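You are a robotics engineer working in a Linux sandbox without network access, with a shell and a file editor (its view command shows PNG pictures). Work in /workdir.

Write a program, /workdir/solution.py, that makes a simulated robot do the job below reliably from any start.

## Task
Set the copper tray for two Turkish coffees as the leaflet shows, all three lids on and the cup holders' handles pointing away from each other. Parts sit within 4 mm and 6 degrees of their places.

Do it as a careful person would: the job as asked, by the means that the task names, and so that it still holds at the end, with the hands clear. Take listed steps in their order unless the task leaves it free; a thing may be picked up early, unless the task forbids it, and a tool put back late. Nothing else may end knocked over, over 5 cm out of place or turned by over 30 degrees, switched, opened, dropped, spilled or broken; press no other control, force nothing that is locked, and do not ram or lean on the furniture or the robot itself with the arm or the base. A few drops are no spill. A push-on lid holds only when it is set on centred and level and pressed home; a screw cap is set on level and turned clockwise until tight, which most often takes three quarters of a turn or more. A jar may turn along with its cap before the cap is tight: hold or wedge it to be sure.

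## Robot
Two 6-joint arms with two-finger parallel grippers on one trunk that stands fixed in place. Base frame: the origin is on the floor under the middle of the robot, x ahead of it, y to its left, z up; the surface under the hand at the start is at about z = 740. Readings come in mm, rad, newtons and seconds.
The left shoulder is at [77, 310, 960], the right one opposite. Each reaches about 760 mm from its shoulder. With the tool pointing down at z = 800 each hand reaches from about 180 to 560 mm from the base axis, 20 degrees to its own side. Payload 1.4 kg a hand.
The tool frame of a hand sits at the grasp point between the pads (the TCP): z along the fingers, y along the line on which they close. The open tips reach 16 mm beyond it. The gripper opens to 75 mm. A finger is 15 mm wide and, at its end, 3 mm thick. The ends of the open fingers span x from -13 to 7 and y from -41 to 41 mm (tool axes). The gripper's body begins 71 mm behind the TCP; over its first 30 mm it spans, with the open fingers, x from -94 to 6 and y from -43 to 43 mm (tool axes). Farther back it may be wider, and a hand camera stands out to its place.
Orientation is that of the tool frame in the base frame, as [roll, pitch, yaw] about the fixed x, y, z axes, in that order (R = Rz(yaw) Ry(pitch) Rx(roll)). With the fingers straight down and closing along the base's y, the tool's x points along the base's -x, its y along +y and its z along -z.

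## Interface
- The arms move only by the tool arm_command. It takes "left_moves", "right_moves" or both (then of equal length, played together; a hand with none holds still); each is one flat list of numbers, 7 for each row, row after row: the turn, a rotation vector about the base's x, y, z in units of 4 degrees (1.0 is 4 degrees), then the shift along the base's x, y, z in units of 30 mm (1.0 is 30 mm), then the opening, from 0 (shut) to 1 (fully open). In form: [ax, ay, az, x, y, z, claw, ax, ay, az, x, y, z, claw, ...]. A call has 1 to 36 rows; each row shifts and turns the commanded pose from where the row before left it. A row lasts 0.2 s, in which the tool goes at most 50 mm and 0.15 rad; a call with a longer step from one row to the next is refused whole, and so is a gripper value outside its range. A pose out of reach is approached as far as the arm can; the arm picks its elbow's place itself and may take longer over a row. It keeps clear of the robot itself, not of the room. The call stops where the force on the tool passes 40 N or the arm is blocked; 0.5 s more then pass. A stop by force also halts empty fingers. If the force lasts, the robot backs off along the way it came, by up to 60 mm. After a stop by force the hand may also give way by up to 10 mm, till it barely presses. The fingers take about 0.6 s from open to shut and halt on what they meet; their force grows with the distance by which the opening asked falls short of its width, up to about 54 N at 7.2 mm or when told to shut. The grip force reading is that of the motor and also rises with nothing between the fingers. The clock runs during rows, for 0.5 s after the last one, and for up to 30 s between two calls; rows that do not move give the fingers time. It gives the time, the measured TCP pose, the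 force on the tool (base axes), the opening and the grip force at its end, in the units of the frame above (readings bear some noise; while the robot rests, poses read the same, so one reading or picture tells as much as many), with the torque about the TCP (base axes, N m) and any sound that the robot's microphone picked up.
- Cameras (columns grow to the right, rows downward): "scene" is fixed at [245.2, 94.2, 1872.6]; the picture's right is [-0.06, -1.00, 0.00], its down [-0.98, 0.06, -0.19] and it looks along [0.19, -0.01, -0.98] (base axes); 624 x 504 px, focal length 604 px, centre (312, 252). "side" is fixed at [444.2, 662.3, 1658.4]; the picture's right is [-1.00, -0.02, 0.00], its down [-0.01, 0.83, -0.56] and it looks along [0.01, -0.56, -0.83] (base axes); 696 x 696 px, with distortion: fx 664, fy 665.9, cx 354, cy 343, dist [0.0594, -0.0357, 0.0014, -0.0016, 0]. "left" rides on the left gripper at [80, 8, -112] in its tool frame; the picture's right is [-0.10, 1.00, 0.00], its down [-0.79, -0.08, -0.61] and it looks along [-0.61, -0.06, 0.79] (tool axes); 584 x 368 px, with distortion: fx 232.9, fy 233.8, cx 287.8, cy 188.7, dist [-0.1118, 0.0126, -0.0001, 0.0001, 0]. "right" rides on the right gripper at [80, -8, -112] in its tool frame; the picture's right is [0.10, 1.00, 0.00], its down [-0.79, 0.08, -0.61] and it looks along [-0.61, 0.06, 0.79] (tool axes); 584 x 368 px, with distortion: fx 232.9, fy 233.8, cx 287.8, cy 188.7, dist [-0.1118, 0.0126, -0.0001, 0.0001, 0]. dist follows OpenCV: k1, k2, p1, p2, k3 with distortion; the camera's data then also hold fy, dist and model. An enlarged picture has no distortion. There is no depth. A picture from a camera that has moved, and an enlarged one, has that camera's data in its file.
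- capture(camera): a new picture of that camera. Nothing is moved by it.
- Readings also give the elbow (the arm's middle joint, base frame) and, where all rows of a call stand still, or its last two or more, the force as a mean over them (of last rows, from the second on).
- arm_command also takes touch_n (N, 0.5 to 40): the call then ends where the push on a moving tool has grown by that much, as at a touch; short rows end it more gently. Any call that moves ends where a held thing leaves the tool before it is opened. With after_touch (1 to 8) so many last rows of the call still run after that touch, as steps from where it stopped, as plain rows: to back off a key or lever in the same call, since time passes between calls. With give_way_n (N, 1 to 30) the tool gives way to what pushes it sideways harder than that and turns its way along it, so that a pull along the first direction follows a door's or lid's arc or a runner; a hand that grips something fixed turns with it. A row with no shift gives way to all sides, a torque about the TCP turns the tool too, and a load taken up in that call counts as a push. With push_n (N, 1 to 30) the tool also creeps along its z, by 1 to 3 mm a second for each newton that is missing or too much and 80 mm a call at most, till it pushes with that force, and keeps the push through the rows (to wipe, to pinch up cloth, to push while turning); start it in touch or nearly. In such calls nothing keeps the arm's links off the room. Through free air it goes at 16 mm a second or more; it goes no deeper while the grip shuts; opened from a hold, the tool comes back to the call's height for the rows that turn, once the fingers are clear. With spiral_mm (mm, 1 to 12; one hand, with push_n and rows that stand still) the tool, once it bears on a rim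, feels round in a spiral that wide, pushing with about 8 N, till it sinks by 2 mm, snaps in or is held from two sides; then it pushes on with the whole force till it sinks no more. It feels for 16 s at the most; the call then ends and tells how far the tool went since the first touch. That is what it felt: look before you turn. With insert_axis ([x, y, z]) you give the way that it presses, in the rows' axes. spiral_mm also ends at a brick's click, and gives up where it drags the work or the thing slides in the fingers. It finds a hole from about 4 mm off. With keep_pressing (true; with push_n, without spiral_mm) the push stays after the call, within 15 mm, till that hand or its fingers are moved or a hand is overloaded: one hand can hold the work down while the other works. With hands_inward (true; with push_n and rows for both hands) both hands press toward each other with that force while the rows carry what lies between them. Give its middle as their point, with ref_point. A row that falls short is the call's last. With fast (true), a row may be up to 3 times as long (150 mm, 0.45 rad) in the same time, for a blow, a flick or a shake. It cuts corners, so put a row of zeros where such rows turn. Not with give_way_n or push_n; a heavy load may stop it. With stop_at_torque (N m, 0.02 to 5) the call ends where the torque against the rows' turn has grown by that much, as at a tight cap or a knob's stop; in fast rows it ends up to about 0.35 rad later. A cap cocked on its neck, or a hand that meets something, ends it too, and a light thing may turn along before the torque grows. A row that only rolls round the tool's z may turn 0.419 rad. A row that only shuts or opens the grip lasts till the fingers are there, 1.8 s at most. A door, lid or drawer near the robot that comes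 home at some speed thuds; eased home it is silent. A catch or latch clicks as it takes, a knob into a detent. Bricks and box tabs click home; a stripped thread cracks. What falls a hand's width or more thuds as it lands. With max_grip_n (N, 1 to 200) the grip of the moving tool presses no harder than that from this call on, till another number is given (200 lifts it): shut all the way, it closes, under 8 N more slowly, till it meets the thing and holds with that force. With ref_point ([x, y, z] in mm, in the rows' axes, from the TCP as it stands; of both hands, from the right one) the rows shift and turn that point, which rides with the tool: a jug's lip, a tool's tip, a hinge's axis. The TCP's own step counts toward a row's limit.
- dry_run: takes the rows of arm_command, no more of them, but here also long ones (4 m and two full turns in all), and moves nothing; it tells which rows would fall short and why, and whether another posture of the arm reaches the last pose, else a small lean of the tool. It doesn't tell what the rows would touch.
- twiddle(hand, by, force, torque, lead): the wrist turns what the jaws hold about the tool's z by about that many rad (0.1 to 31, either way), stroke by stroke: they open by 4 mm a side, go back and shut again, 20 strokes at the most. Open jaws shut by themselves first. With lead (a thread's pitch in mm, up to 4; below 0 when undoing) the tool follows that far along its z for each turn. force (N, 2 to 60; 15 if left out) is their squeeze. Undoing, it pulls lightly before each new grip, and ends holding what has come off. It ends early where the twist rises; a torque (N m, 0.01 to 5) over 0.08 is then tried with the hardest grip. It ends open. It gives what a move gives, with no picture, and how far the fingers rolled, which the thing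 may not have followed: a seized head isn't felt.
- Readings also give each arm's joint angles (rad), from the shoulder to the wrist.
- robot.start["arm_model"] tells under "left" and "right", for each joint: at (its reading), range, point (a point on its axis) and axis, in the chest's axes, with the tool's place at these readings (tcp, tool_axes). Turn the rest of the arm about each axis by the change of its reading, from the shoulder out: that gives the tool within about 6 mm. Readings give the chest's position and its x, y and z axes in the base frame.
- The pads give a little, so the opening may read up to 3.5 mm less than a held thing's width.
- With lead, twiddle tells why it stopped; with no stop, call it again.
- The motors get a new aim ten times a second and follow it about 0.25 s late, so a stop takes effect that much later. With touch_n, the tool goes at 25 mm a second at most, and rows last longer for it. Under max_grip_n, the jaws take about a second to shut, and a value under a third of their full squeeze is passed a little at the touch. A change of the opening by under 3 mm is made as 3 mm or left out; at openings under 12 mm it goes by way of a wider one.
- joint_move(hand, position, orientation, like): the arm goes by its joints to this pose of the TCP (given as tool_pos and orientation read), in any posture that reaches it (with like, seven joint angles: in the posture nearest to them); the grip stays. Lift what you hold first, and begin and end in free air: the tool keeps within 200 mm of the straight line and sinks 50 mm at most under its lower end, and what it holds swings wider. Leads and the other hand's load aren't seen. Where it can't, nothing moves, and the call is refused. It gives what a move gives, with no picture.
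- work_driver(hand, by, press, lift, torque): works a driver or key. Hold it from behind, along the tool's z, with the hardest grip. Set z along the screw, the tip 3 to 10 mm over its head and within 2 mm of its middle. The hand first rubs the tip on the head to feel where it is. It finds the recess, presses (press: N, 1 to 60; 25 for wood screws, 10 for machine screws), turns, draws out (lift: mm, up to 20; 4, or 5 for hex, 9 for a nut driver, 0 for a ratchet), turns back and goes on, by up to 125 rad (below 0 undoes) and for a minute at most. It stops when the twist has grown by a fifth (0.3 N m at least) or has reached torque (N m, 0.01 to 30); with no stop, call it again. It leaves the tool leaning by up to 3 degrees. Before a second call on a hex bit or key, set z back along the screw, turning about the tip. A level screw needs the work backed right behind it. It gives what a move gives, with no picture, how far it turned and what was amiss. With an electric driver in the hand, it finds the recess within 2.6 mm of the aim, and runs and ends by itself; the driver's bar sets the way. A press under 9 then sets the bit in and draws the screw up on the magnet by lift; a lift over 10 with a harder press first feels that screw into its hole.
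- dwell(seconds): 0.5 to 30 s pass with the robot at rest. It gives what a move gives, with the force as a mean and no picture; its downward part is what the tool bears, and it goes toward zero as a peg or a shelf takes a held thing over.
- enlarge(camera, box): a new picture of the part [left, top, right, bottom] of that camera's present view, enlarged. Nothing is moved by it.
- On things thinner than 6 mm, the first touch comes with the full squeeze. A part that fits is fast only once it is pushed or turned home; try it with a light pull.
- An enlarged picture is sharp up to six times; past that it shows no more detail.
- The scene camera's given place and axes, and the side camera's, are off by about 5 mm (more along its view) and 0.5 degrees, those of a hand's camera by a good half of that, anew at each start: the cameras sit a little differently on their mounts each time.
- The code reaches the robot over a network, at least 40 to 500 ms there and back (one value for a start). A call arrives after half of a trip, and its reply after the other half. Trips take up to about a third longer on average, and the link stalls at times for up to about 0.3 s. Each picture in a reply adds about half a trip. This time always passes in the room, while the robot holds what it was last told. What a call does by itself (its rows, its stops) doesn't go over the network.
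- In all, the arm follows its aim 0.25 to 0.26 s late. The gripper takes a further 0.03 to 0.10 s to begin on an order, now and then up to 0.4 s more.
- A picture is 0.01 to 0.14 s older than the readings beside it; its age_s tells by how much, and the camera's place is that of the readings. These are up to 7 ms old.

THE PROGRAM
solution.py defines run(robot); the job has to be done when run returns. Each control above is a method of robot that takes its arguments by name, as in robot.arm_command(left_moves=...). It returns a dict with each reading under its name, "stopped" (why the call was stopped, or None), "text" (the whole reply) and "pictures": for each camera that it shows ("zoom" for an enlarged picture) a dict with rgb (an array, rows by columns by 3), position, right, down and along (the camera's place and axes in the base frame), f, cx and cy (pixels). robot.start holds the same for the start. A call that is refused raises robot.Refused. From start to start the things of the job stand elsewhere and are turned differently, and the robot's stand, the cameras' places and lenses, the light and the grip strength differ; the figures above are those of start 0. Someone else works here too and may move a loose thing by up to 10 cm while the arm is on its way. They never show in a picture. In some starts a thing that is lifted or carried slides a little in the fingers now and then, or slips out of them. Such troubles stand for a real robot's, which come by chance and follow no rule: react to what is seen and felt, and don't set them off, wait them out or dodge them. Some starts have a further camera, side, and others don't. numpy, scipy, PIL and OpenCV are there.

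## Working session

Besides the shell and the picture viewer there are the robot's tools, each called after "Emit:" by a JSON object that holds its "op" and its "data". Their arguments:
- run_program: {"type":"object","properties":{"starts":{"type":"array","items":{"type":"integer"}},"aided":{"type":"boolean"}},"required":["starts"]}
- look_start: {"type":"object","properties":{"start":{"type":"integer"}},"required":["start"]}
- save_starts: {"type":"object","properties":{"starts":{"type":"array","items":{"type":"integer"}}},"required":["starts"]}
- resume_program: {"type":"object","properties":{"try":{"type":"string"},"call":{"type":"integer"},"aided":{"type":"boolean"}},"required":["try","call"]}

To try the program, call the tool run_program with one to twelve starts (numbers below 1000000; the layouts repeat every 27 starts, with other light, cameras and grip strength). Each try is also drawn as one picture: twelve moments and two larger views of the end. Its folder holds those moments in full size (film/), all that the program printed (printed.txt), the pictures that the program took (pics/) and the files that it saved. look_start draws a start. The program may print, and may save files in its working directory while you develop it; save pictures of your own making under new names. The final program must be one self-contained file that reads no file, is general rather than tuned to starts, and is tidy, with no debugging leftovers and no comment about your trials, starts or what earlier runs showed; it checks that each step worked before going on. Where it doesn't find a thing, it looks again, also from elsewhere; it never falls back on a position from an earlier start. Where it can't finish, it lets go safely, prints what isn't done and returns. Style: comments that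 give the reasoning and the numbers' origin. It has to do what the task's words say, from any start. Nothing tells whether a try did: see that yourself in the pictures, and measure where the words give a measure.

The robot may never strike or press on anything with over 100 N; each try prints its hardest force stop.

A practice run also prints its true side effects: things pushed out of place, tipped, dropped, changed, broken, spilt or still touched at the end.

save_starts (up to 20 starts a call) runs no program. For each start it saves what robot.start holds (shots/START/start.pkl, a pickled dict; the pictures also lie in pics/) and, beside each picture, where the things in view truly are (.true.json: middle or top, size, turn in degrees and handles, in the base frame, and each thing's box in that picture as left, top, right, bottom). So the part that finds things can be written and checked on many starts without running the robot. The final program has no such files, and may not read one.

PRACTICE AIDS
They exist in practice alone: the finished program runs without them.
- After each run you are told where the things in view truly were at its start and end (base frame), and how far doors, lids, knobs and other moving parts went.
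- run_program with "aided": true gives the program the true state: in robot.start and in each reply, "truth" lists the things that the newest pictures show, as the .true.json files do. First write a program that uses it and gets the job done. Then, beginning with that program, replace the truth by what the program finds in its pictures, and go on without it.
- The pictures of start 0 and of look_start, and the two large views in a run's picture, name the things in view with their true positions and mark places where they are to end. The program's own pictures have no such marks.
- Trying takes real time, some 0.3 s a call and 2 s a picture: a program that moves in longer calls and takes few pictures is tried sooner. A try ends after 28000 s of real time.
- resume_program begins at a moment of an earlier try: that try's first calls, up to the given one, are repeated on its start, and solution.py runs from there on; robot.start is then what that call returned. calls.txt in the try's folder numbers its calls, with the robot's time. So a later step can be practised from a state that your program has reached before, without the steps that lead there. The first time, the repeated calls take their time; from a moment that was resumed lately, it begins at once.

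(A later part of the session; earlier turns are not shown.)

```bash
cd /workdir; cat parts/p7_job*
```

```text
# ------------------------------------------------------------------ the job

class Seat:
    """A place of the leaflet: on a ring of the tray, or on the part of another seat."""

    def __init__(self, table, shape, ring, below=None, height=TRAY.floor):
        self.table, self.shape, self.ring, self.below, self.height = table, shape, ring, below, height
        self.part = None

    @property
    def base(self):
        return self.below.part if self.below else self.table.tray

    @property
    def under(self):
        """The parts that bear this seat's, from the top down."""
        return [self.below.part] + self.below.under if self.below else []

    @property
    def centre(self):
        return self.table.tray.pose.out([*TRAY.rings[self.ring][:2], 0])

    @property
    def pose(self):
        """The holders' handles point along the tray, away from its middle."""
        p = (self.base.pose.p if self.below else self.centre) + self.height * UP
        return Pose(p, about_z(self.table.tray.pose.yaw + math.pi * (TRAY.rings[self.ring][0] < 0)))

    def errors(self, part):
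        """How far the part is from sitting here: mm aside of its base or of the ring, and degrees of its handle."""
        twist = math.degrees(wrap(part.pose.yaw - self.pose.yaw)) if part.shape is HOLDER else 0.0
        return max(np.linalg.norm((part.middle - p)[:2]) for p in (self.pose.p, self.centre)), abs(twist)

    def blocked_by(self, part):
        return self.shape.distance(self.pose.into(part.pose.out(part.shape.hull_points()))).min() < 3


def leaflet_steps(table):
    """The seats of the leaflet's steps 2 to 8; the tray of step 1 lies ready."""
    bowl = [Seat(table, BOWL, 'bowl')]
    saucers = [Seat(table, SAUCER, 'saucer' + end) for end in '-+']

    def onto(seats, shape, height):
        return [Seat(table, shape, seat.ring, seat, height) for seat in seats]
    holders = onto(saucers, HOLDER, 3.8)
    cups = onto(holders, CUP, 13.9)
    return [bowl, onto(bowl, BOWL_LID, 38.6), [Seat(table, GLASS, 'glass' + end) for end in '-+'],
            saucers, holders, cups, onto(cups, CUP_LID, 39.4)]


def unsure(part, level):
    """The covariance of a part that is known to about so many mm."""
    return spread_of(level, 0.01, 0.01, 1.5 * level) if part.flat else spread_of(level, level, 1.5 * level, 1.5 * level)


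GRIP_FORCE = 20.0        # ample for parts of 100 g at most, and far from what would crack porcelain
TRIES = 25               # of mishaps, after which the job is given up
MOVES = 45               # twelve are needed when nothing has to be set down on the way


class Job:
    def __init__(self, robot):
        self.robot, self.table, self.steps = robot, None, []
        self.arms = [Arm(robot, 1), Arm(robot, -1)]
        self.scene = View(robot.start['pictures']['scene'])
        self.stale = True              # the map has to be made anew before the next move
        self.mishaps = 0               # since a part was last set on its seat
        self.moves = 0

    @property
    def seats(self):
        return [seat for step in self.steps for seat in step]

    @property
    def riders(self):
        return [seat.part for seat in self.seats if seat.part]

    @property
    def loose_parts(self):
        return [part for part in self.table.parts if part not in self.riders]

    # -------------------------------------------------------------- going about

    def travel(self, arm, goal):
        for other in self.arms:
            if other is not arm:
                self.park(other)
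        arm.follow(way_to(self.table, arm, goal))

    def park(self, arm):
        """Beside the table, where the arm hides nothing from the scene camera."""
        if not arm.parked:
            arm.follow(way_to(self.table, arm, Pose([150, 560 * arm.side, 1000], lean(1.2 * arm.side, 0))))
            arm.parked = True

    # -------------------------------------------------------------- looking from above

    def survey(self):
        """Finds the tray and all the parts with the scene camera, and what it misses with the hands'."""
        for arm in self.arms:
            self.park(arm)
        w, h = (self.scene.size // 3).tolist()
        view = View(stitched([self.robot.enlarge(camera='scene', box=[i * w, j * h, i * w + w, j * h + h])
                              ['pictures']['zoom'] for i in range(3) for j in range(3)]))
        first = self.table is None
        if first:
            self.table = Table(Ground(view), find_tray(view))
            self.steps = leaflet_steps(self.table)
        else:
            self.table.ground = Ground(view)
            self.follow_tray(view)
            self.check_seats()
            self.check_loose_parts()
        for upright in (True, False):
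            if self.table.missing():
                self.table.search(view, self.closer, upright)
        if first or any(seat.shape in self.table.missing() for seat in self.open_seats()):
            for arm in self.arms:
                self.scout(arm)
        if not self.table.missing():
            self.table.past = view, [part.middle for part in self.table.parts]
        self.stale = False

    def closer(self, point, half=70):
        return enlarged(self.robot, 'scene', self.scene, point, half)

    def inspect(self):
        """Checks a finished step from above, with the arms out of the way."""
        for arm in self.arms:
            self.park(arm)
        self.follow_tray(self.closer(self.table.tray.middle, 190))
        self.check_seats()

    def follow_tray(self, view):
        """Fits the tray, and looks for it anew if it has been moved.  What stands on it goes along."""
        table, tray = self.table, Thing(TRAY, self.table.tray.pose)
        for anew in (False, True):
            if anew:
                tray = find_tray(view, like=table.tray)
            screens = [Thing(part.shape, tray.pose * table.tray.pose.inverse() * part.pose) for part in self.riders]
            fit([view], [tray], [loose(tray, 3, 0.01, 0.01, 1)], [6, 4, 2.5, 1.5], screens)
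            if tray.score > FOUND:
                for part in self.riders:
                    part.pose = tray.pose * table.tray.pose.inverse() * part.pose
                table.tray.pose = tray.pose
                return
        raise Trouble('the tray is not found')

    def check_seats(self):
        """Frees the seats whose parts are off, and those that rest on them."""
        for ring in TRAY.rings:
            stack, borne = [seat for seat in self.seats if seat.ring == ring and seat.part], False
            view = stack and self.closer(stack[-1].part.middle)
            for seat in stack[::-1]:
                # What bears a well seated part is in its place, but a holder may still be turned.
                if borne and seat.shape is not HOLDER or self.sits(seat, view, borne):
                    borne = True
                else:
                    for upper in stack[stack.index(seat):]:
                        upper.part = None
                    borne = False

    def check_loose_parts(self):
        """Forgets the parts that are no longer where they were."""
        table = self.table
        for part in self.loose_parts:
            zoom = self.closer(part.middle)
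            if zoom.shows(part.middle, 40)[0]:
                if table.on_tray(part.middle):     # it may stand on another part, so its height is kept
                    fit([zoom], [part], [loose(part, 3, 0.3, 3, 5)], [5, 3, 1.5], table.parts)
                else:
                    table.rest(zoom, part, table.parts)
                if part.score < FOUND and (part.seen > 25 or not table.on_tray(part.middle)):
                    table.parts.remove(part)
            elif part.doubted:
                table.parts.remove(part)

    def sits(self, seat, view, covered):
        """Whether the view shows the seat's part well seated.  From above, only a lid tells its tilt,
        by its knob; other parts that are not down in their places show it by standing aside."""
        part, known, lid = seat.part, seat.part.pose, seat.shape.knob is not None
        spread = spread_of(0.3 if covered else 2, 0.01, 4 if lid else 0.01, 4)
        for _ in range(2):
            fit([view], [part], [Freedom([part], part.middle, spread)], [5, 3, 2, 1.5], self.table.parts, step=2.0)
            if not (seat.shape is HOLDER and turn_to_handle(view, part, self.table.parts)):
                break
        aside, twist = seat.errors(part)
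        part.flat = part.score > 0.3 and aside < 3.4 and twist < 5 and part.tilt < 4.5
        if part.flat:
            part.pose = Pose([*part.pose.p[:2], known.p[2]], about_z(part.pose.yaw))
        return part.flat

    # -------------------------------------------------------------- looking with a hand

    def scout(self, arm):
        """Looks for missing parts over the arm's half of the table, from the outer side inward."""
        table = self.table
        for bearing in np.radians([25, -15, -55]) * arm.side:
            if not table.missing():
                return
            self.align(arm)
            p = shoulder(arm.side) + 270 * direction(bearing, math.pi / 2)
            self.travel(arm, Pose([*p[:2], 950], lean(bearing, -0.15)))
            ahead = np.array([*p[:2], TABLE]) + 150 * direction(bearing, math.pi / 2)
            self.look(arm, ahead, {}, astray=40)
            wide = arm.views(ahead, 75)[1]
            for upright in (True, False):
                if table.missing():
                    table.search(wide, lambda point: enlarged(self.robot, arm.name, wide, point, 70), upright,
                                 [arm.hand])

    def align(self, arm):
        """Before its first grasp an arm looks at its own fingers, and at the tray from two sides."""
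        if arm.aligned:
            return
        toward = self.table.tray.middle - shoulder(arm.side)
        bearing = math.atan2(toward[1], toward[0])
        arm.opening = OPEN
        for reach, twist, tilt, height in ((340, 0.0, 0.0, 940), (430, -0.7 * arm.side, 0.3, 900)):
            p = shoulder(arm.side) + reach * direction(bearing - 0.25 * twist, math.pi / 2)
            self.travel(arm, Pose([*p[:2], height], lean(bearing + twist, tilt)))
            arm.calibrated = arm.calibrated or arm.calibrate()
            if not self.look(arm, self.table.tray.middle, {}, astray=50):
                raise Trouble("the hand's camera doesn't find the tray")
        arm.aligned = True

    def look(self, arm, point, targets, astray=0):
        """Fits all that the hand's camera sees near the point.  That tells where the tool truly is,
        how it holds its load, and where the targets are: things, each with its covariance.
        The picture may be astray mm off the map."""
        views = arm.views(point, 75)
        agreed = self.match(arm, views, point, targets, astray) or self.match(arm, views, point, targets, astray + 15)
        for thing in {*targets, arm.held} - {None, self.table.tray, *self.riders}:
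            # It may have been mapped from afar, or have slid in the fingers; then one rim can pass for another.
            held, screens = thing is arm.held, [arm.hand] + self.table.parts
            moved = thing.score < FOUND + 0.25 * (held or thing.lying) and seek(views[0], thing, screens, held and arm.tool)
            if thing.shape is HOLDER and thing.score > FOUND and turn_to_handle(views[0], thing, screens) or moved:
                if held:
                    arm.grip = arm.tool.inverse() * thing.pose
                agreed = self.match(arm, views, point, targets, 0)
        return agreed

    def match(self, arm, views, point, targets, astray):
        table, hand, load = self.table, arm.hand, [arm.held] if arm.held else []
        arm.update()
        for view in views:
            view.pose = arm.tool * arm.mount
        near = [thing for thing in table.things if thing not in load and (
            thing in targets or max(np.linalg.norm(thing.middle - point) - 170 - 2 * astray,
                                    np.linalg.norm(thing.middle - views[0].pose.p) - 360 - astray) < thing.shape.bound)]
        group, before = [table.tray] + self.riders, {thing: thing.pose for thing in table.things}
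        eye = arm.freedom([hand] + views + load)
        freedoms = [eye, Freedom(group, table.tray.middle, spread_of(1.5, 0.01, 0.01, 0.3))]
        for thing in near + load:
            if thing in load:                      # if it slides, it slides down
                freedoms.append(Freedom(load, arm.tool.p, targets.get(thing, spread_of(0.6, 2, 2.5, 2.5))))
            elif thing in targets and thing is not table.tray:
                freedoms.append(Freedom([thing], thing.middle, targets[thing]))
            elif thing not in group:
                freedoms.append(Freedom([thing], thing.middle, unsure(thing, 2)))
        screens = [hand] + near + load
        if astray and near:
            turn_onto(eye, views[1], near, screens, astray)
        doubt = max(math.sqrt(np.trace(f.covariance[:3, :3]) / 3 + 100 ** 2 * f.covariance[3, 3] * (f is eye))
                    for f in freedoms)
        fit(views, near + load, freedoms, np.geomspace(np.clip(2.5 * doubt, 4, 10), 1.5, 5), screens)
        if load and arm.held.score > FOUND:
            arm.grip = hand.pose.inverse() * arm.held.pose
        agreed = sum((thing.score - 0.35) * thing.seen for thing in near) > -5
        for thing, pose in before.items():
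            if not (agreed and (thing in targets or thing in group)):
                thing.pose = pose
        arm.update()
        if agreed:
            arm.learn(eye)
            for thing in near:                     # each is doubted once; the scene camera has the last word
                if (thing.seen > 40 and thing.score < 0.2 and thing not in targets and not thing.doubted
                        and np.linalg.norm(thing.middle - views[0].pose.p) < 300):
                    thing.doubted = self.stale = True
        return agreed

    # -------------------------------------------------------------- choosing what to do

    def choose(self, seats):
        """The next move of a step, and its seat.  Each of two like parts goes to the seat that
        suits both best.  What is in the way is put aside first."""
        shape = seats[0].shape
        parts = [part for part in self.loose_parts if part.shape is shape]
        for seat in seats:
            for part in sorted(self.loose_parts, key=lambda part: -part.middle[2]):
                if seat.blocked_by(part):
                    if part.shape is not shape:
                        return self.aside(part), None
                    parts, seats = [part], [seat]
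        if not parts:
            raise Trouble(f'no {shape.name} is found')
        for relays in (False, True):
            moves = {(part, seat): first_move(self.table, self.arms, part, seat.pose, relays)
                     for part in parts for seat in seats}
            pairs = min((list(zip(parts, order)) for order in (seats, seats[::-1])),
                        key=lambda pairs: sum(min(moves[pair].cost, 99) for pair in pairs))
            part, seat = min(pairs, key=lambda pair: moves[pair].cost)
            if moves[part, seat].cost < RELAY + 2:
                break
        if self.topmost(part) is not part:
            return self.aside(part), None
        if np.isfinite(moves[part, seat].cost):
            return moves[part, seat], seat
        near = sorted(self.loose_parts, key=lambda other: np.linalg.norm(other.middle - part.middle))[1:5]
        for others in [[other] for other in near] + [near]:
            if others and np.isfinite(first_move(self.table.without(others), self.arms, part, seat.pose).cost):
                return self.aside(others[0]), None
        raise Trouble(f'no grasp takes the {shape.name} to its place')

    def topmost(self, part):
        """The highest of the parts that stand in or on this one, or itself."""
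        return max((other for other in self.loose_parts
                    if np.linalg.norm((other.middle - part.middle)[:2]) < part.shape.radius - 5),
                   key=lambda other: other.middle[2])

    def aside(self, part):
        move = first_move(self.table, self.arms, self.topmost(part), None)
        if not np.isfinite(move.cost):
            raise Trouble(f'a {move.part.shape.name} is in the way and cannot be moved')
        return move

    # -------------------------------------------------------------- taking and setting down

    def take(self, move):
        table, arm, part, hold = self.table, move.arm, move.part, HOLDS[move.part.shape]
        shy = 3.0 * (part.shape is CUP and table.on_tray(part.middle))      # or its holder may come along

        def over(distance):
            pose = part.pose * move.stance.open * move.grip
            return pose.shifted(distance * away(part.shape, pose.R) + shy * UP)

        def find(level):
            if not self.look(arm, part.middle, {part: unsure(part, level)}) or part.score < FOUND or self.stale:
                part.doubted = True
                if part.score < FOUND and not table.on_tray(part.middle):
                    table.parts.remove(part)       # from close by it may turn out to lie otherwise
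                    table.identify(arm.views(part.middle, 75)[0], part.middle, [arm.hand] + table.parts)
                raise Trouble(f'the {part.shape.name} or a thing near it is not where it was')
        arm.opening, arm.busy_with = opening_for(part.shape, part.pose), part.shape
        self.travel(arm, over(HOVER))
        find(4)
        arm.line(over(20), 12)
        find(2)
        arm.line(over(0), 7)
        find(1.5)
        arm.trim(arm.tool.p, over(0).p)
        for _ in range(3):
            if abs(over(0).p[2] - arm.tool.p[2]) > 1.5:
                arm.line(Pose(over(0).p, arm.tool.R), 4)
                arm.trim(arm.tool.p, over(0).p)
        grip, held_at = arm.tool.inverse() * part.pose, part.pose * move.stance.shut * move.grip
        arm.fingers(0, max_grip_n=GRIP_FORCE)
        if not hold.fits(arm.gap):
            raise Trouble(f'the fingers closed to {arm.gap:.0f} mm on the {part.shape.name}')
        if part.shape is SAUCER:                           # the pinch turns its wall between the pads
            grip = Pose(move.grip.inverse().p + [grip.p[0] - (move.stance.open * move.grip).inverse().p[0], 0, 0],
                        move.grip.R.T)
        grip.p[1] = move.grip.inverse().p[1]               # the fingers draw it to their middle
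        arm.source = arm.tool, part.lowest
        arm.held, arm.grip, part.flat = part, grip, False
        arm.line(held_at.shifted((15 + hold.entry) * UP), 8)
        self.look(arm, part.middle, {part: spread_of(2.5 if part.shape is SAUCER else 1.2, 2.5, 5, 5)})
        if part.score < FOUND:
            raise Trouble(f'the {part.shape.name} does not sit in the fingers as it should')

    def stance_for(self, arm, place, stances=None):
        """The cost of the best stance for letting the load go at that place, and that stance."""
        part = arm.held
        stances = stances or (TURNS[:1] if part.shape is HOLDER else stances_of(part.shape))
        costs = grasp_costs(self.table, arm, part, place, [arm.grip.inverse()], HOLDS[part.shape].narrow, stances)[0]
        return costs.min(), stances[costs.argmin()]

    def put(self, arm, seat, relay=None):
        """Sets the load on its seat, or down on the table at the relay pose."""
        part, hold = arm.held, HOLDS[arm.held.shape]
        cost, stance = self.stance_for(arm, relay or seat.pose)
        if not np.isfinite(cost):
            raise Trouble(f'the {part.shape.name} cannot be set down as it is held')
        planned, axes = arm.grip, ((relay or seat.pose) * stance.shut).R @ arm.grip.R.T
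        # A tipped saucer goes down 4 mm short, so that the far edge of its foot lands well inside
        # the ring, and is then slid on to its place.
        ahead = -((relay or seat.pose) * stance.shut).R[:, 1] * [1, 1, 0] * (stance.slant > 0 and not relay)

        def place(on=-4.0):
            return ((relay or seat.pose) * stance.shut).shifted(on * ahead)

        def over(height):
            """The tool's pose that has the load so high over its place.  A round part may have any turn."""
            goal, R = place(), axes @ arm.grip.R
            if part.shape is not HOLDER:
                goal = Pose(goal.p, swing(R[:, 2], goal.axis) @ R)
            return goal.shifted(height * UP) * arm.grip.inverse()

        def off(on=-4.0):
            miss = place(on).p - part.pose.p
            return np.linalg.norm(miss[:2]), -miss[2], math.degrees(np.linalg.norm(turn_of(over(0).R @ arm.tool.R.T)))

        def look(base=0.2):
            targets = {} if relay else {thing: spread_of(base, 0.01, 0.01, 0.01) for thing in seat.under}
            seen = self.look(arm, part.middle if relay else (part.pose.p + place().p) / 2 + 10 * UP, targets)
            if not relay and (not seen or part.score < 0.35):
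                raise Trouble(f'the {part.shape.name} or its place is not seen')
            if (degrees_between(arm.grip.axis, planned.axis) > 6
                    and not np.isfinite(self.stance_for(arm, relay or seat.pose, [stance])[0])):
                raise Trouble(f'the {part.shape.name} has swung too far in the fingers')
        self.travel(arm, over(hold.entry + 30))
        look(base=1.5)
        for attempt in range(4):
            arm.line(over(hold.entry), 8)
            for _ in range(3):
                look(base=0.5 if attempt else 0.2)
                aside, above, askew = off()
                if aside < (4 if relay else 1.5 if ahead.any() else 1) and (relay or askew < 1.5):
                    break
                if above < hold.entry - 3 or askew > 1.5 or aside > 4:
                    arm.line(over(hold.entry), 8)
                arm.trim(part.pose.p, place().p, over(0).R)
            # The aim lies 3 mm too deep, which the soft arm turns into a push of a newton or two.
            arm.line(arm.tool.shifted(place().p - part.pose.p - 3 * UP), 5, learn=False)
            if ahead.any():
                arm.line(arm.tool.shifted(place(0).p - part.pose.p - 2 * UP), 2, learn=False)
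            look()
            if ahead.any() and off(0)[0] > 1.2:
                arm.trim(part.pose.p, place(0).p)
                look()
            aside, above, askew = off(0)
            # The steeper the camera looks down, the less it tells of heights.
            down = above < 1.8 + 2 * unit(part.middle - (arm.tool * arm.mount).p)[2] ** 2
            if down and (relay or aside < 2.2 and askew < 3):
                break
        else:
            if above > 7 and not relay:
                raise Trouble(f'the {part.shape.name} does not go down into its place')
        # The plays of a stack may add up to more than is allowed, so each part draws it back to the middle.
        for _ in range(3 if down and not relay and seat.below else 0):
            if np.linalg.norm((seat.centre - part.pose.p)[:2]) > 1.2:
                arm.trim(part.pose.p, seat.centre)
                look(base=1.0)
        self.let_go(arm, stance)
        under = {} if relay else {thing: spread_of(0.7, 0.01, 0.01, 1) for thing in seat.under}
        self.look(arm, part.middle, {part: spread_of(2, 1.5, 3, 3), **under})
        goal = relay or seat.pose
        if part.score > 0.35 and abs(part.pose.p[2] - goal.p[2]) < 7:
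            part.settle(goal.p[2] - part.shape.drop(goal.R), 10 if relay else 3.6)
        arm.line(arm.tool.shifted(25 * away(part.shape, arm.tool.R)), 12)
        arm.busy_with = None
        if not self.look(arm, part.middle, {part: unsure(part, 1.5)}) or part.score < 0.35:
            part.doubted = True
            raise Trouble(f'the {part.shape.name} is not where it was set down')
        if not relay:
            aside, twist = seat.errors(part)
            if part.flat and aside < 3.8 and twist < 4:
                seat.part, self.mishaps = part, 0
                for each in self.arms:
                    each.failures.clear()

    @staticmethod
    def let_go(arm, stance):
        """Opens the fingers and draws them back.  A saucer's rim rides down on the lower finger."""
        part, grip, arm.held = arm.held, arm.grip, None
        arm.fingers(HOLDS[part.shape].narrow)
        if stance.slant:
            part.pose = part.pose * stance.shut.inverse()
            arm.line(part.pose * stance.open * grip.inverse(), 4, learn=False)
        arm.line(arm.tool.shifted(20 * away(part.shape, arm.tool.R)), 7, learn=False)

    # -------------------------------------------------------------- the whole of it

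    def unload(self, arm):
        """Sets the load on a free place.  If that fails, it goes back with the hand as it was at the grasp."""
        part, (tool, ground) = arm.held, arm.source
        arm.line(arm.tool.shifted(10 * UP), 8, learn=False)
        places = [pose * stance.open for pose in relay_poses(self.table, part)
                  for stance in (TURNS[::6] if part.shape is HOLDER else TURNS[:1])]
        costs = [self.stance_for(arm, pose)[0] + np.linalg.norm(pose.p - arm.tool.p) / 200 for pose in places]
        if self.mishaps < 4 and np.isfinite(costs).any():
            self.put(arm, None, places[np.argmin(costs)])
        else:
            tool = tool.shifted(max(0, ground - Thing(part.shape, tool * arm.grip).lowest) * UP)
            self.travel(arm, tool.shifted(30 * UP))
            arm.line(tool, 5, learn=False)
            self.let_go(arm, TURNS[0])

    def free_hands(self):
        """After a mishap: sets down what is still held, and draws the hands back."""
        for arm in self.arms:
            if arm.held:
                arm.fingers(0)
                if HOLDS[arm.held.shape].fits(arm.gap):
                    self.unload(arm)
                else:                                      # it has slipped out, and may lie anywhere
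                    self.table.parts.remove(arm.held)
                    arm.held = None
            if arm.busy_with:
                arm.fingers(HOLDS[arm.busy_with].narrow)
                arm.line(arm.tool.shifted(40 * away(arm.busy_with, arm.tool.R)), 10, learn=False)
                arm.busy_with = None

    def open_seats(self):
        """The empty seats of the first step that isn't done."""
        return next((seats for step in self.steps if (seats := [seat for seat in step if not seat.part])), [])

    def work(self):
        """Goes on till a look from above finds every part on its seat."""
        while self.moves < MOVES:
            if self.stale:
                self.survey()
            seats = self.open_seats()
            if not seats:
                return
            move, seat = self.choose(seats)
            if not move.arm.aligned:
                self.align(move.arm)
                continue
            self.moves += 1
            self.take(move)
            self.put(move.arm, seat, move.relay)
            if all(seat.part for seat in seats) and not self.stale:
                self.inspect()

    def start_over(self):
        """Draws the lessons from a mishap, and tells whether another try is worth while."""
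        self.stale = True
        self.mishaps += 1
        for arm in self.arms:
            if self.mishaps > 1 and arm.busy_with:
                arm.failures.append(arm.tool)
            if self.mishaps % 3 == 0:              # the arm's idea of its own place may be at fault
                arm.forget()
        if self.table and self.mishaps == 5:       # or a part was mistaken from the first
            self.table.past = None
        return self.mishaps < 9

    def give_up(self):
        """Leaves nothing in the hands, and the hands clear of the table."""
        for action in (self.free_hands, *(partial(self.park, arm) for arm in self.arms)):
            with suppress(Trouble, self.robot.Refused):
                action()


def run(robot):
    job = Job(robot)
    for _ in range(TRIES):
        try:
            job.free_hands()
            job.work()
            break
        except (Trouble, robot.Refused) as trouble:
            print('Trouble:', trouble)
            if not job.start_over():
                break
    job.give_up()
    undone = [seat.shape.name for seat in job.seats if not seat.part]
    if undone or not job.seats:
        print('Not done: ' + (', '.join(undone) or 'everything, as the tray was not found'))
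    else:
        print('Done: the tray is set.')
```

```bash
cd /workdir; cat parts/p4_table*; cat dev/hooks.py
```

```text
# ------------------------------------------------------------------ the map of the table

PARTS = {BOWL: 1, BOWL_LID: 1, GLASS: 2, SAUCER: 2, HOLDER: 2, CUP: 2, CUP_LID: 2}     # from the leaflet


class Ground:
    """Heights of all that isn't a part, in cells of 4 mm: the table, the boards, the cloth,
    the leaflet and the robot's own bench."""

    cell, corner, shape = 4.0, np.array([60.0, -800.0]), (235, 400)

    def __init__(self, view):
        self.x, self.y = (np.indices(self.shape) + 0.5) * self.cell + self.corner[:, None, None]
        points = np.c_[self.x.ravel(), self.y.ravel(), np.full(self.x.size, TABLE + BOARD / 2)]
        uv = view.project(points)[0].reshape(*self.shape, 2)
        shown = view.shows(points, 3).reshape(self.shape)
        data = view.sample(cv2.blur(view.data, (5, 5)), uv)
        # Hues count from the wood's, which fills most of the middle of the table.
        middle = shown & (self.x > 200) & (self.x < 700) & (np.abs(self.y) < 500)
        green = np.where(shown, np.percentile(data[middle, 1], 55) - data[..., 1], 0)
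        # The boards are 0.5 greener than it, the cloth about 1; it may go on outside the picture.
        cloth = cv2.morphologyEx(np.uint8(green > 0.76), cv2.MORPH_OPEN, np.ones((7, 7)))
        cloth = cv2.morphologyEx(cloth, cv2.MORPH_CLOSE, np.ones((7, 7)))
        cloth |= cv2.dilate(cloth, np.ones((21, 21))) & np.uint8(~shown)
        self.heights = np.full(self.shape, TABLE, np.float32)
        teal = np.where(shown & (cloth == 0), np.clip(green / 0.2 - 1.8, -1, 1), 0).astype(np.float32)
        for _ in range(2):
            board = self.find_board(teal)
            self.heights[board] = TABLE + BOARD
            teal[board] = -1
        # The heap of cloth is up to 100 mm high and falls off toward its border.
        inside = cv2.distanceTransform(cv2.dilate(cloth, np.ones((3, 3))), cv2.DIST_L2, 3) * self.cell
        self.heights = np.maximum(self.heights, TABLE + np.minimum(2.5 * inside, 100))
        self.heights = np.maximum(self.heights, TABLE + self.find_leaflet(data[..., 0] - data[..., 2] / 1.5))
        self.heights[self.x < 168] = 880                  # the bench that the arms stand on
        self.levels = np.arange(TABLE + 2, 1040, self.cell)
        self.aside = np.array([cv2.distanceTransform(np.uint8(self.heights < z), cv2.DIST_L2, 3).clip(0, 99)
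                               for z in self.levels]) * self.cell - self.cell / 2
        step = cv2.morphologyEx(self.heights.astype(np.float32), cv2.MORPH_GRADIENT, np.ones((2, 2)))
        self.level_for = cv2.distanceTransform(np.uint8(step < 1), cv2.DIST_L2, 3) * self.cell

    def find_board(self, teal):
        """The cells of the rectangle of 220 by 290 mm that holds the most teal and has the least round it."""
        best, area = 0.25, np.zeros(self.shape, bool)
        u, v = (np.indices((101, 101)) - 50) * self.cell
        for yaw in np.radians(np.arange(0, 180, 1.5)):
            def beyond(u, v):
                return np.maximum(np.abs(u * math.cos(yaw) + v * math.sin(yaw)) - 145,
                                  np.abs(v * math.cos(yaw) - u * math.sin(yaw)) - 110)
            d = beyond(u, v)
            kernel = np.clip(-d / 3, -1, 1) * (d < 12) * np.where(d < -12, 0.2, 1)
            scores = cv2.filter2D(teal, -1, np.float32(kernel / np.abs(kernel).sum()), borderType=cv2.BORDER_CONSTANT)
            at = np.unravel_index(scores.argmax(), self.shape)
            if scores[at] > best:
                best, area = scores[at], beyond(self.x - self.x[at], self.y - self.y[at]) < 0
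        return area

    def find_leaflet(self, blue):
        """Heights of the leaflet.  It faces the robot and leans back by 37 degrees.  Its lower edge is
        410 mm long; behind the parts, no other step from wood to something bluer is as long."""
        step = np.clip(np.roll(blue, -2, axis=0) - np.roll(blue, 2, axis=0), -0.25, 0.25)
        edge = cv2.blur(np.float32(step), (103, 1)) * (self.x > 620) * (self.x < 790)
        at = np.unravel_index(edge.argmax(), self.shape)
        across = np.abs(self.y - self.y[at]) < 230
        return np.clip((self.x - self.x[at] + 10) / math.tan(math.radians(37)), 0, 280) * across

    def index(self, points):
        cells = ((np.asarray(points)[..., :2] - self.corner) / self.cell).astype(np.intp)
        return np.clip(cells[..., 0], 0, self.shape[0] - 1), np.clip(cells[..., 1], 0, self.shape[1] - 1)

    def distance(self, points):
        i, j = self.index(points)
        level = np.clip((points[..., 2] - TABLE) / self.cell, 0, len(self.levels) - 1).astype(np.intp)
        above = points[..., 2] - self.heights[i, j]
        return np.where(above < 0, above, np.minimum(above, self.aside[level, i, j]))

    def support(self, point, radius):
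        """The height that a foot of this radius stands on, and whether that is sure to be level."""
        at = self.index(point)
        if self.level_for[at] > radius + 6 and self.heights[at] < TABLE + BOARD + 1:
            return float(self.heights[at]), True
        return TABLE + BOARD / 2, False


def find_tray(view, like=None):
    """The tray in the scene picture.  Its rim gives the place.  The rings tell which way round it
    is; if they are covered, it is taken to lie about like before."""
    top = view.facing(np.array([480.0, 50.0, TABLE + 8]), 480, 0.5, along=-UP)
    finder, guesses = Finder(top), []
    for yaw in np.radians(np.arange(0, 180, 3)):
        rows = Thing(TRAY, Pose([480, 50, TABLE], about_z(yaw))).edges(top.pose.p, 2.5)
        score, shift = finder.best(rows[rows[:, 9] == PLAIN], 95)[0]
        guesses.append((score, yaw, top.ray_to(top.size / 2 + shift, TABLE + 8)))
    trays = []
    for _, yaw, point in sorted(guesses, key=lambda g: -g[0])[:3]:
        for flip in (0, math.pi):
            if like is None or math.cos(yaw + flip - like.pose.yaw) >= 0:
                tray = Thing(TRAY, Pose([*point[:2], TABLE], about_z(yaw + flip)))
                fit([view], [tray], [loose(tray, 8, 0.1, 0.05, 4)], [8, 5, 3, 2])
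                trays.append(tray)
    return max(trays, key=lambda tray: tray.score + tray.gold)


def turn_to_handle(view, holder, screens, known=True):
    """Turns a holder about its axis to where the picture shows its handle, and tells whether it did.
    Each sample that is found speaks for a turn, each that isn't against it: a handle in plain view
    gathers 5 or more that way, other edges under 2.  A known turn yields only to a clear case."""
    start, evidence = holder.pose, []
    poses = [start * Pose(R=about_z(angle)) for angle in np.radians(np.arange(0, 360, 3))]
    for holder.pose in poses:
        rows = holder.edges(view.pose.p, 3.0, screens, handle_only=True)
        rows = rows[view.shows(rows[:, :3], 3)]
        _, offset, strength, _ = view.measure(rows, 3.0) if len(rows) else (0, np.zeros((0, 1)), 0, 0)
        evidence.append(((strength * np.exp(-0.5 * offset ** 2)).max(axis=1) - 0.35).sum())
    holder.pose = start if known and max(evidence) < max(evidence[0] + 3, 2) else poses[np.argmax(evidence)]
    return holder.pose is not start


def attitudes(shape, upright):
    """(azimuth, tilt) to look for: standing, also on a board's edge; or every other way to rest."""
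    if upright:
        return [(0.0, 0.0)] + [(a, math.radians(18)) for a in np.arange(6) * math.pi / 3]
    return [(a, tilt) for tilt in shape.rests[1:] for a in (np.arange(24) * math.pi / 12 if tilt < 3 else [0.0])]


def guesses(view, point, reach, shapes, upright, count=1):
    """The best places of the shapes' outlines within reach of a point, as (score, part)."""
    finder, found = Finder(view.facing(point, reach + 54, 1.0)), []
    for shape in shapes:
        for azimuth, tilt in attitudes(shape, upright):
            part = Thing(shape, shape.resting(point, TABLE + BOARD / 2, azimuth, tilt))
            height = part.middle[2]
            part.pose = part.pose.shifted(point - part.middle)
            for score, shift in finder.best(part.edges(view.pose.p, 5.0, with_handle=False), 54, count):
                middle = finder.view.ray_to(finder.view.size / 2 + shift, height)
                found.append((score, Thing(shape, part.pose.shifted(middle - point))))
    return sorted(found, key=lambda guess: -guess[0])


def seek(view, part, screens, tool=None):
    """Looks for a part within 20 mm of where it should show, and tells whether it fits clearly better
    elsewhere.  One that a tool holds may also have swung about the line between the pads."""
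    start, before, seen = part.pose, part.score, max(part.seen, 1)
    finder, found = Finder(view.facing(part.middle, 80, 1.0)), []
    for angle in np.radians([0, -12, 12, -25, 25] if tool else [0]):
        part.pose = start.turned(turn(angle * tool.R[:, 1]), tool.p) if tool else start
        shift = finder.best(part.edges(view.pose.p, 4.0, screens), 60)[0][1]
        shift = finder.view.pose.R[:, :2] @ shift
        ray, held_by = unit(part.middle - view.pose.p), tool.R[:, 1] if tool else UP
        if abs(ray @ held_by) > 0.3:               # it stays between the pads, or on what it stands on
            shift -= ray * (shift @ held_by) / (ray @ held_by)
        part.pose = part.pose.shifted(shift)
        fit([view], [part], [loose(part, 4, 4, 7, 7) if tool or not part.flat else loose(part, 4, 0.1, 0.1, 10)],
            [5, 3, 2, 1.5], screens)
        found.append((part.score * min(1, 1.1 * part.seen / seen), part.pose))       # hiding edges is no gain
    score, pose = max(found, key=lambda f: f[0])
    part.score, part.pose = (score, pose) if score > before + 0.08 else (before, start)
    return part.pose is pose


def turn_onto(eye, view, things, screens, astray):
    """Turns a hand's camera till its picture, which may be astray mm off, roughly agrees with the map."""
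    rows = np.vstack([thing.edges(view.pose.p, 4.0, screens) for thing in things])
    rows = rows[view.shows(rows[:, :3], 10)]
    if len(rows):
        finder = Finder(view.facing(rows[:, :3].mean(axis=0), 210 + astray, 1.0))
        (_, shift), roll = max(((finder.best(rows, 210, 1, roll)[0], roll)
                                for roll in np.radians(np.arange(-(astray // 7), astray // 7 + 1))),
                               key=lambda found: found[0][0])
        angle = finder.view.pose.R @ [*(shift[::-1] * [1, -1] / finder.view.f), -roll]
        eye.apply(np.r_[np.cross(angle, eye.pivot - view.pose.p), angle])


class Table:
    """Where the tray and the parts are believed to be."""

    def __init__(self, ground, tray, parts=()):
        self.ground, self.tray, self.parts = ground, tray, list(parts)
        self.past = None               # the last picture in which no part was missed, and their places in it

    def without(self, parts):
        return Table(self.ground, self.tray, [part for part in self.parts if part not in parts])

    @property
    def things(self):
        return [self.tray] + self.parts

    def missing(self):
        return [shape for shape, count in PARTS.items() if sum(p.shape is shape for p in self.parts) < count]

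    def on_tray(self, point, margin=0.0):
        return bool(np.all(np.abs(self.tray.pose.into(point)[:2]) < TRAY.half + margin))

    def support(self, part):
        """The height that a part rests on, and whether that is sure to be level.  A lying part touches
        along a line under its axis."""
        ends, radius = ([0], part.shape.foot) if part.tilt < 35 else ([0, part.shape.height], 3.0)
        points = part.pose.out(np.outer(ends, UP))
        if any(self.on_tray(point, part.shape.foot) for point in points):
            return TABLE + TRAY.floor + 1, False
        supports = {self.ground.support(point, radius) for point in points}
        return supports.pop() if len(supports) == 1 else (TABLE + BOARD / 2, False)

    def clearance(self, balls, radii, skip=()):
        """The least gap between anything on the table and each set of balls (..., n, 3)."""
        gaps = self.ground.distance(balls)
        low, high = balls.reshape(-1, 3).min(axis=0), balls.reshape(-1, 3).max(axis=0)
        for thing in self.things:
            middle, reach = thing.middle, thing.shape.bound + 70
            if thing not in skip and np.all((middle > low - reach) & (middle < high + reach)):
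                near = np.sum((balls - middle) ** 2, axis=-1) < reach ** 2
                gaps[near] = np.minimum(gaps[near], thing.shape.distance(thing.pose.into(balls[near])))
        return (gaps - radii).min(axis=-1)

    def rest(self, view, part, screens):
        """Fits a part that rests on something.  A far camera can't tell its height, so the part is
        slid along the line of sight till it touches what the map has under it.  Gives its merit."""
        for reaches in ([5, 3], [2.5, 1.5]):
            height, level = self.support(part)
            ray = part.middle - view.pose.p
            part.pose = part.pose.shifted(ray * (height - part.lowest) / ray[2])
            part.settle(height, 8 * level)
            freedom = loose(part, 5, 0.2, 0.2) if part.flat else loose(part, 5, 1.5, 10)
            fit([view], [part], [freedom], reaches, screens, with_handle=False)
        if part.shape is HOLDER and part.score > 0.35:
            turn_to_handle(view, part, screens, known=False)
        fit([view], [part], [loose(part, 2, 0.2, 0.2 if part.flat else 4, 4)], [1.5, 1], screens, step=2.0)
        # Odd attitudes need better proof: lying, head down, aslant on a level place, or more so than on a board's edge.
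        aslant = np.abs(np.degrees(part.shape.rests) - part.tilt).min()
        odd = part.lying + (part.tilt > 110) + (level and 8 < part.tilt < 35) + 2 * (aslant > 30)
        return part.score + 0.5 * part.gold - 0.13 * odd

    def search(self, view, closer, upright, screens=()):
        """Looks for the missing parts in a picture, patch by patch.  closer(point) gives an enlarged
        picture of a likely spot; the spot goes to the shape that fits it best."""
        found, spots = [], []
        # Within 3.5 degrees of a patch's middle a part looks much the same.
        half = 0.06 * (view.pose.p[2] - TABLE) + 12
        for x in np.arange(200 + half, 860 + half, 2 * half):
            for y in np.arange(-640 + half, 720 + half, 2 * half):
                point = np.array([x, y, TABLE + 30])
                if view.shows(point + half * np.array([[1, 1, 0], [1, -1, 0], [-1, 1, 0], [-1, -1, 0]]), 8).any():
                    found += guesses(view, point, 1.25 * half, self.missing(), upright, 2)
        for score, guess in sorted(found, key=lambda g: -g[0]):
            if score < 0.25 or len(spots) > 24 or not self.missing():
                break
            if (guess.shape in self.missing() and view.shows(guess.middle, 10)[0]
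                    and self.ground.distance(guess.middle) > -25 and not self.taken(guess, view)
                    and all(np.linalg.norm(guess.middle - spot) > 20 for spot in spots)):
                spots.append(guess.middle)
                self.identify(closer(guess.middle), guess.middle, self.parts + list(screens))

    def identify(self, view, point, screens):
        """Adds the part that shows near the point, if it is one that is missing."""
        tried = {}
        for shapes, upright in ((PARTS, True), (self.missing(), False)):
            found, merits = guesses(view, point, 20, shapes, upright), {}
            for score, part in sorted(found, key=lambda g: -g[0] - 0.05 * (g[1].tilt < 1)):
                if sum(other.shape is part.shape for other in merits) < 3 and score > 0.6 * found[0][0]:
                    merits[part] = self.rest(view, part, screens)
            tried |= merits
            if any(part.tilt < 1 and merit > 1.05 for part, merit in merits.items()):     # it plainly stands
                break
        part = max(tried, key=tried.get, default=None)
        if (part and min(part.score, part.gold) > FOUND and part.shape in self.missing()
                and not self.taken(part, view) and not self.always_there(part)):
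            self.parts.append(part)

    def taken(self, part, view):
        """Whether a known part, or the tray's rings and rim, show where this one is guessed."""
        if any(np.linalg.norm(p.middle - part.middle) < 0.6 * (p.shape.radius + part.shape.radius) for p in self.parts):
            return True
        rows, eye = part.edges(view.pose.p, 5.0), self.tray.pose.into(view.pose.p)
        rays, gold = self.tray.pose.into(rows[:, :3]) - eye, rows[:, 9] != PLAIN
        floor = (eye + rays * (TRAY.ring_z - eye[2]) / rays[:, 2:])[:, :2]
        on_ring = np.any([np.abs(np.linalg.norm(floor - (x, y), axis=1) - r) < 3 for x, y, r in TRAY.rings.values()], 0)
        on_rim = np.abs(TRAY.outside(floor) + 4) < 7
        return on_ring[gold].sum() > 0.38 * gold.sum() or (on_ring | on_rim).sum() > 0.5 * len(rows)

    def always_there(self, part):
        """Whether its outline fits the earlier picture as well, though no part stood there."""
        if not self.past or any(np.linalg.norm(part.middle - middle) < 25 for middle in self.past[1]):
            return False
        twin = Thing(part.shape, part.pose)
        fit([self.past[0]], [twin], [loose(twin, 2, 0.2, 1, 1)], [3, 1.5, 1], self.parts, step=2.0)
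        return twin.score > 0.75 * part.score


# ---- dev hooks
import time, pickle, traceback, os
np.set_printoptions(precision=1,suppress=True,linewidth=170)
def _draw(view,things,screens=(),step=3.0):
    im=view.rgb.copy()
    for t in things:
        rows=t.edges(view.pose.p,step,screens)
        if not len(rows): continue
        uv,n,sc,_=view.across(rows); uv=uv+n*(rows[:,10]*sc*(rows[:,9]==PLAIN))[:,None]
        for (u,v),kind,ok in zip(uv,rows[:,9],view.shows(rows[:,:3])):
            if ok: cv2.circle(im,(int((u-.5)*16),int((v-.5)*16)),14,[(0,255,0),(0,0,255),(255,0,255)][int(kind)],-1,cv2.LINE_AA,4)
    return im
_N=[0]; _last={}; _calls=[0]
_fit=fit
def fit(views,things,freedoms,*a,**k):
    _fit(views,things,freedoms,*a,**k); _last.update(views=views,things=things,freedoms=freedoms,screens=a[1] if len(a)>1 else ())
    if len(views)==2:
        _N[0]+=1; os.makedirs('dbg',exist_ok=True)
        im=np.hstack([cv2.resize(_draw(v,things,a[1]),(584,368)) for v in views]); cv2.imwrite(f'dbg/{_N[0]:03d}.jpg',im[...,::-1],[1,88])
        e=freedoms[0]
        print(f'   L{_N[0]} c{_calls[0]} eye',e.moved[:3],np.degrees(e.moved[3:]),'|',' '.join(f'{f.members[0].shape.name}{f.moved[:3]}{np.degrees(f.moved[3:])}' for f in freedoms[1:] if len(f.members)==1 and f.members[0] in _last.get('focus',())),'|',' '.join(f'{t.shape.name}:{t.score:.2f}/{t.seen}' for t in things if t.seen))
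def _wrap(cls,name,before=None,after=None):
    f=getattr(cls,name)
    def g(self,*a,**k):
        if before: before(self,*a,**k)
        r=f(self,*a,**k)
        if after: after(self,r,*a,**k)
        return r
    setattr(cls,name,g)
_wrap(Job,'look',lambda s,arm,point,targets,*a,**k:_last.update(focus=list(targets)+[arm.held]))
_wrap(Job,'survey',None,lambda s,r:print(f'SURVEY c{_calls[0]} t{time.time()-_T0:.0f} tray',s.table.tray.pose.p,f'{math.degrees(s.table.tray.pose.yaw):.0f}','; '.join(f'{p.shape.name}{p.middle.round().astype(int).tolist()} {p.score:.2f}/{p.gold:.2f}'+(f' T{p.tilt:.0f}' if p.tilt>1 else '') for p in s.table.parts),'MISSING',[m.name for m in s.table.missing()]))
_wrap(Job,'choose',None,lambda s,r,seats:print(f'CHOOSE c{_calls[0]} t{time.time()-_T0:.0f}',r[0].part.shape.name,r[0].part.middle,r[0].arm.name,f'cost {r[0].cost:.1f} lean {degrees_between((r[0].part.pose*r[0].stance.open*r[0].grip).axis,-UP):.0f}',r[1] and r[1].ring,r[0].relay and (r[0].relay.p,r[0].relay.axis)))
_wrap(Arm,'fingers',None,lambda s,r,o,**k:print('   fingers',o,'gap',s.gap))
_wrap(Arm,'calibrate',lambda s:_last.update(m=s.mount),lambda s,r:print('   mount',r,s.mount.p-_last['m'].p))
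_wrap(Arm,'line',None,lambda s,r,goal,*a,**k:print('   line miss',s.tool.p-goal.p,'sag',s.sag*1e3) if VERBOSE else None)
def _placed(s,r,arm,seat,relay=None):
    p=_last['load']; g=relay or seat.pose
    print(f'PUT c{_calls[0]}',p.shape.name,'relay' if relay else 'ok' if seat.part else 'REJECT',p.pose.p-g.p,f'tilt {p.tilt:.1f} score {p.score:.2f} yaw {math.degrees(wrap(p.pose.yaw-g.yaw)) if p.shape is HOLDER else 0:.1f}')
_wrap(Job,'put',lambda s,arm,*a:_last.update(load=arm.held),_placed)
_wrap(Job,'sits',None,lambda s,r,seat,view,cov:print('   sits' if r else 'UNSEAT',seat.shape.name,seat.ring,f'{seat.part.score:.2f}/{seat.part.seen} aside %.1f twist %.1f'%seat.errors(seat.part),f'tilt {seat.part.tilt:.1f}'))
_seek=seek
def seek(view,part,*a):
    p,s0=part.pose,part.score; r=_seek(view,part,*a)
    if r: print('SEEK',part.shape.name,bool(a[1]),f'{s0:.2f}->{part.score:.2f}',part.pose.p-p.p,np.degrees(turn_of(part.pose.R@p.R.T)))
    return r
_tth=turn_to_handle
def turn_to_handle(view,h,screens,known=True):
    p=h.pose; r=_tth(view,h,screens,known)
    if r and known: print('HANDLE turned by',round(math.degrees(wrap(h.pose.yaw-p.yaw))))
    return r
_wrap(Arm,'trim',lambda s,p,*a:_last.update(own=s.tool.into(p),tc=_calls[0]),lambda s,r,p,goal,*a:print('   trim',goal-p,'->',goal-s.tool.out(_last['own']),_calls[0]-_last['tc']))
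def _scene_cmp(s,*a):
    T=s.robot.capture(camera='scene').get('truth')
    if not T: return
    _last['truth']=T; tp,tt=_true(s.table.tray); tr=Pose([*tp[:2],740],about_z(math.radians(tt['yaw'])))
    for seat in s.seats:
        if seat.part and not any(o.below is seat and o.part for o in s.seats):
            p,t=_true(seat.part); r=TRAY.rings[seat.ring][:2]
            if t: print('   TOP',seat.shape.name,seat.ring,'est',s.table.tray.pose.into(seat.part.middle)[:2]-r,'true',tr.into(p)[:2]-r,'view',s.table.tray.pose.R.T@unit(p-s.scene.pose.p))
_wrap(Job,'inspect',None,_scene_cmp)
VERBOSE=False; LIMIT_S=4500; TRIES=8
_TN={SAUCER:'metal saucer',HOLDER:'cup holder',CUP:'porcelain cup',CUP_LID:'small cup lid',GLASS:'small water glass',BOWL:'footed sweet bowl',BOWL_LID:'large sweet lid',TRAY:'copper coffee tray'}
def _true(thing):
    c=[t for t in _last.get('truth',[]) if t['name']==_TN[thing.shape]]
    if not c: return None,None
    t=min(c,key=lambda t:np.linalg.norm(t['centre']-thing.middle)); p=np.array(t['centre'],float)
    if thing.shape is HOLDER: p-=9.5*about_z(math.radians(t['yaw']))[:,0]
    return p,t
def _cmp(s,r,arm,point,targets,*a,**k):
    tp,tt=_true(s.table.tray)
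    if tp is None or not s.table.on_tray(point): return
    out=[]
    for th in {*targets,arm.held}-{None,s.table.tray}:
        p,t=_true(th)
        if p is None: continue
        e=s.table.tray.pose.into(th.middle); tr=Pose([*tp[:2],740],about_z(math.radians(tt['yaw']))).into(p)
        ring=min(TRAY.rings.values(),key=lambda r:np.hypot(*(e[:2]-r[:2])))
        out.append(f"{th.shape.name} est{e-[*ring[:2],0]} T{th.tilt:.1f} true{tr-[*ring[:2],0]} T{t['tilt']}")
    print('      =',' ; '.join(out),'tray',tp[:2],tt['yaw'],'view',s.table.tray.pose.R.T@unit(point-(arm.tool*arm.mount).p))
_wrap(Job,'look',None,_cmp)
def _chk(s,r,arm,seat,relay=None):
    if seat and seat.part and seat.shape is SAUCER and 'truth' in _last:
        s.park(arm); wide=View(s.robot.start['pictures']['scene']); v=enlarged(s.robot,'scene',wide,s.table.tray.middle,170); tray=Thing(TRAY,s.table.tray.pose); p=Thing(SAUCER,seat.part.pose)
        fit([v],[tray],[loose(tray,3,.01,.01,1)],[6,4,2.5,1.5],s.riders); fit([v],[p],[loose(p,3,.01,.01,1)],[5,3,1.5],[])
        print('SCENE saucer',tray.pose.into(p.pose.p)[:2]-TRAY.rings[seat.ring][:2],tray.score,p.score)


class _Robot:
    def __init__(s,r): s._r=r; s.start=r.start; s.Refused=r.Refused
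    def __getattr__(s,n):
        f=getattr(s._r,n)
        def g(**k):
            _calls[0]+=1
            if time.time()-_T0>LIMIT_S: print('! dev time limit'); raise SystemError
            r=f(**k)
            if r.get('truth') and n in('capture',): _last['truth']=r['truth']
            return r
        return g
_run=run
def run(robot):
    global _T0; _T0=time.time()
    try: _run(_Robot(robot))
    except Trouble: traceback.print_exc(file=__import__('sys').stdout)
    print('real time',time.time()-_T0)
DUMP=True
def _dump(s,r,arm,views,point,targets,astray):
    if not DUMP or not r: return
    os.makedirs('dump',exist_ok=True)
    pickle.dump(dict(views=[dict(png=cv2.imencode('.png',v.rgb)[1],f=v.f,c=v.centre,dist=v.dist,p=v.pose.p,R=v.pose.R) for v in views],
        things=[dict(name=t.shape.name,p=t.pose.p,R=t.pose.R,flat=t.flat,score=t.score,held=t is arm.held,fitted=t in _last['things'],rider=t in s.riders,target=t in targets) for t in s.table.things],
        tool=(arm.tool.p,arm.tool.R),gap=arm.gap,side=arm.side,truth=_last.get('truth'),point=point),open(f'dump/{_N[0]:03d}.pkl','wb'))
_wrap(Job,'match',None,_dump)
def _inf(s,r,arm,place,*a):
    if 0:
        import copy; a=copy.copy(arm); a.robot=None; _last['inf']=1; print('! infinite stance',r[0],place.p)
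        P=lambda q:(q.p,q.R)
        pickle.dump(dict(things=[(t.shape.name,P(t.pose),t is arm.held) for t in s.table.things],grip=P(arm.grip),place=P(place),state=arm.state,mount=P(arm.mount),side=arm.side,heights=s.table.ground.heights),open('inf.pkl','wb'))
_wrap(Job,'stance_for',None,_inf)
SURVEY_ONLY=False
def _save_table(s,r):
    P=lambda q:(q.p,q.R)
    if not os.path.exists('table.pkl'): pickle.dump(dict(things=[(t.shape.name,P(t.pose),t.flat) for t in s.table.things],ground=dict(s.table.ground.__dict__,aside=None),start={k:v for k,v in s.robot.start.items() if k!='truth'}),open('table.pkl','wb'))
    if SURVEY_ONLY: raise SystemError
_wrap(Job,'survey',None,_save_table)

_F=[]
def _f0(s,path,learn=True): _last['f']=(s.q.copy(),s.heading.copy(),s.sag.copy())
def _f1(s,r,path,learn=True):
    _F.append(dict(kind='follow',side=s.side,learn=learn,q0=_last['f'][0],h0=_last['f'][1],sag=_last['f'][2],h=s.heading.copy(),path=np.array(path[-4:]),n=len(path),q=s.q.copy(),aim=joints_for(s.aim.p,s.aim.R,s.side)[0],held=s.held and s.held.shape.name,c=_calls[0])); pickle.dump(_F,open('follow.pkl','wb'))
_wrap(Arm,'follow',_f0,_f1)
def _t1(s,r,*a):
    _F.append(dict(kind='trim',side=s.side,q0=_last['f'][0],h0=_last['f'][1],sag=_last['f'][2],h=s.heading.copy(),q=s.q.copy(),aim=joints_for(s.aim.p,s.aim.R,s.side)[0],held=s.held and s.held.shape.name,c=_calls[0]))
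_wrap(Arm,'trim',lambda s,*a:_f0(s,0),_t1)
```

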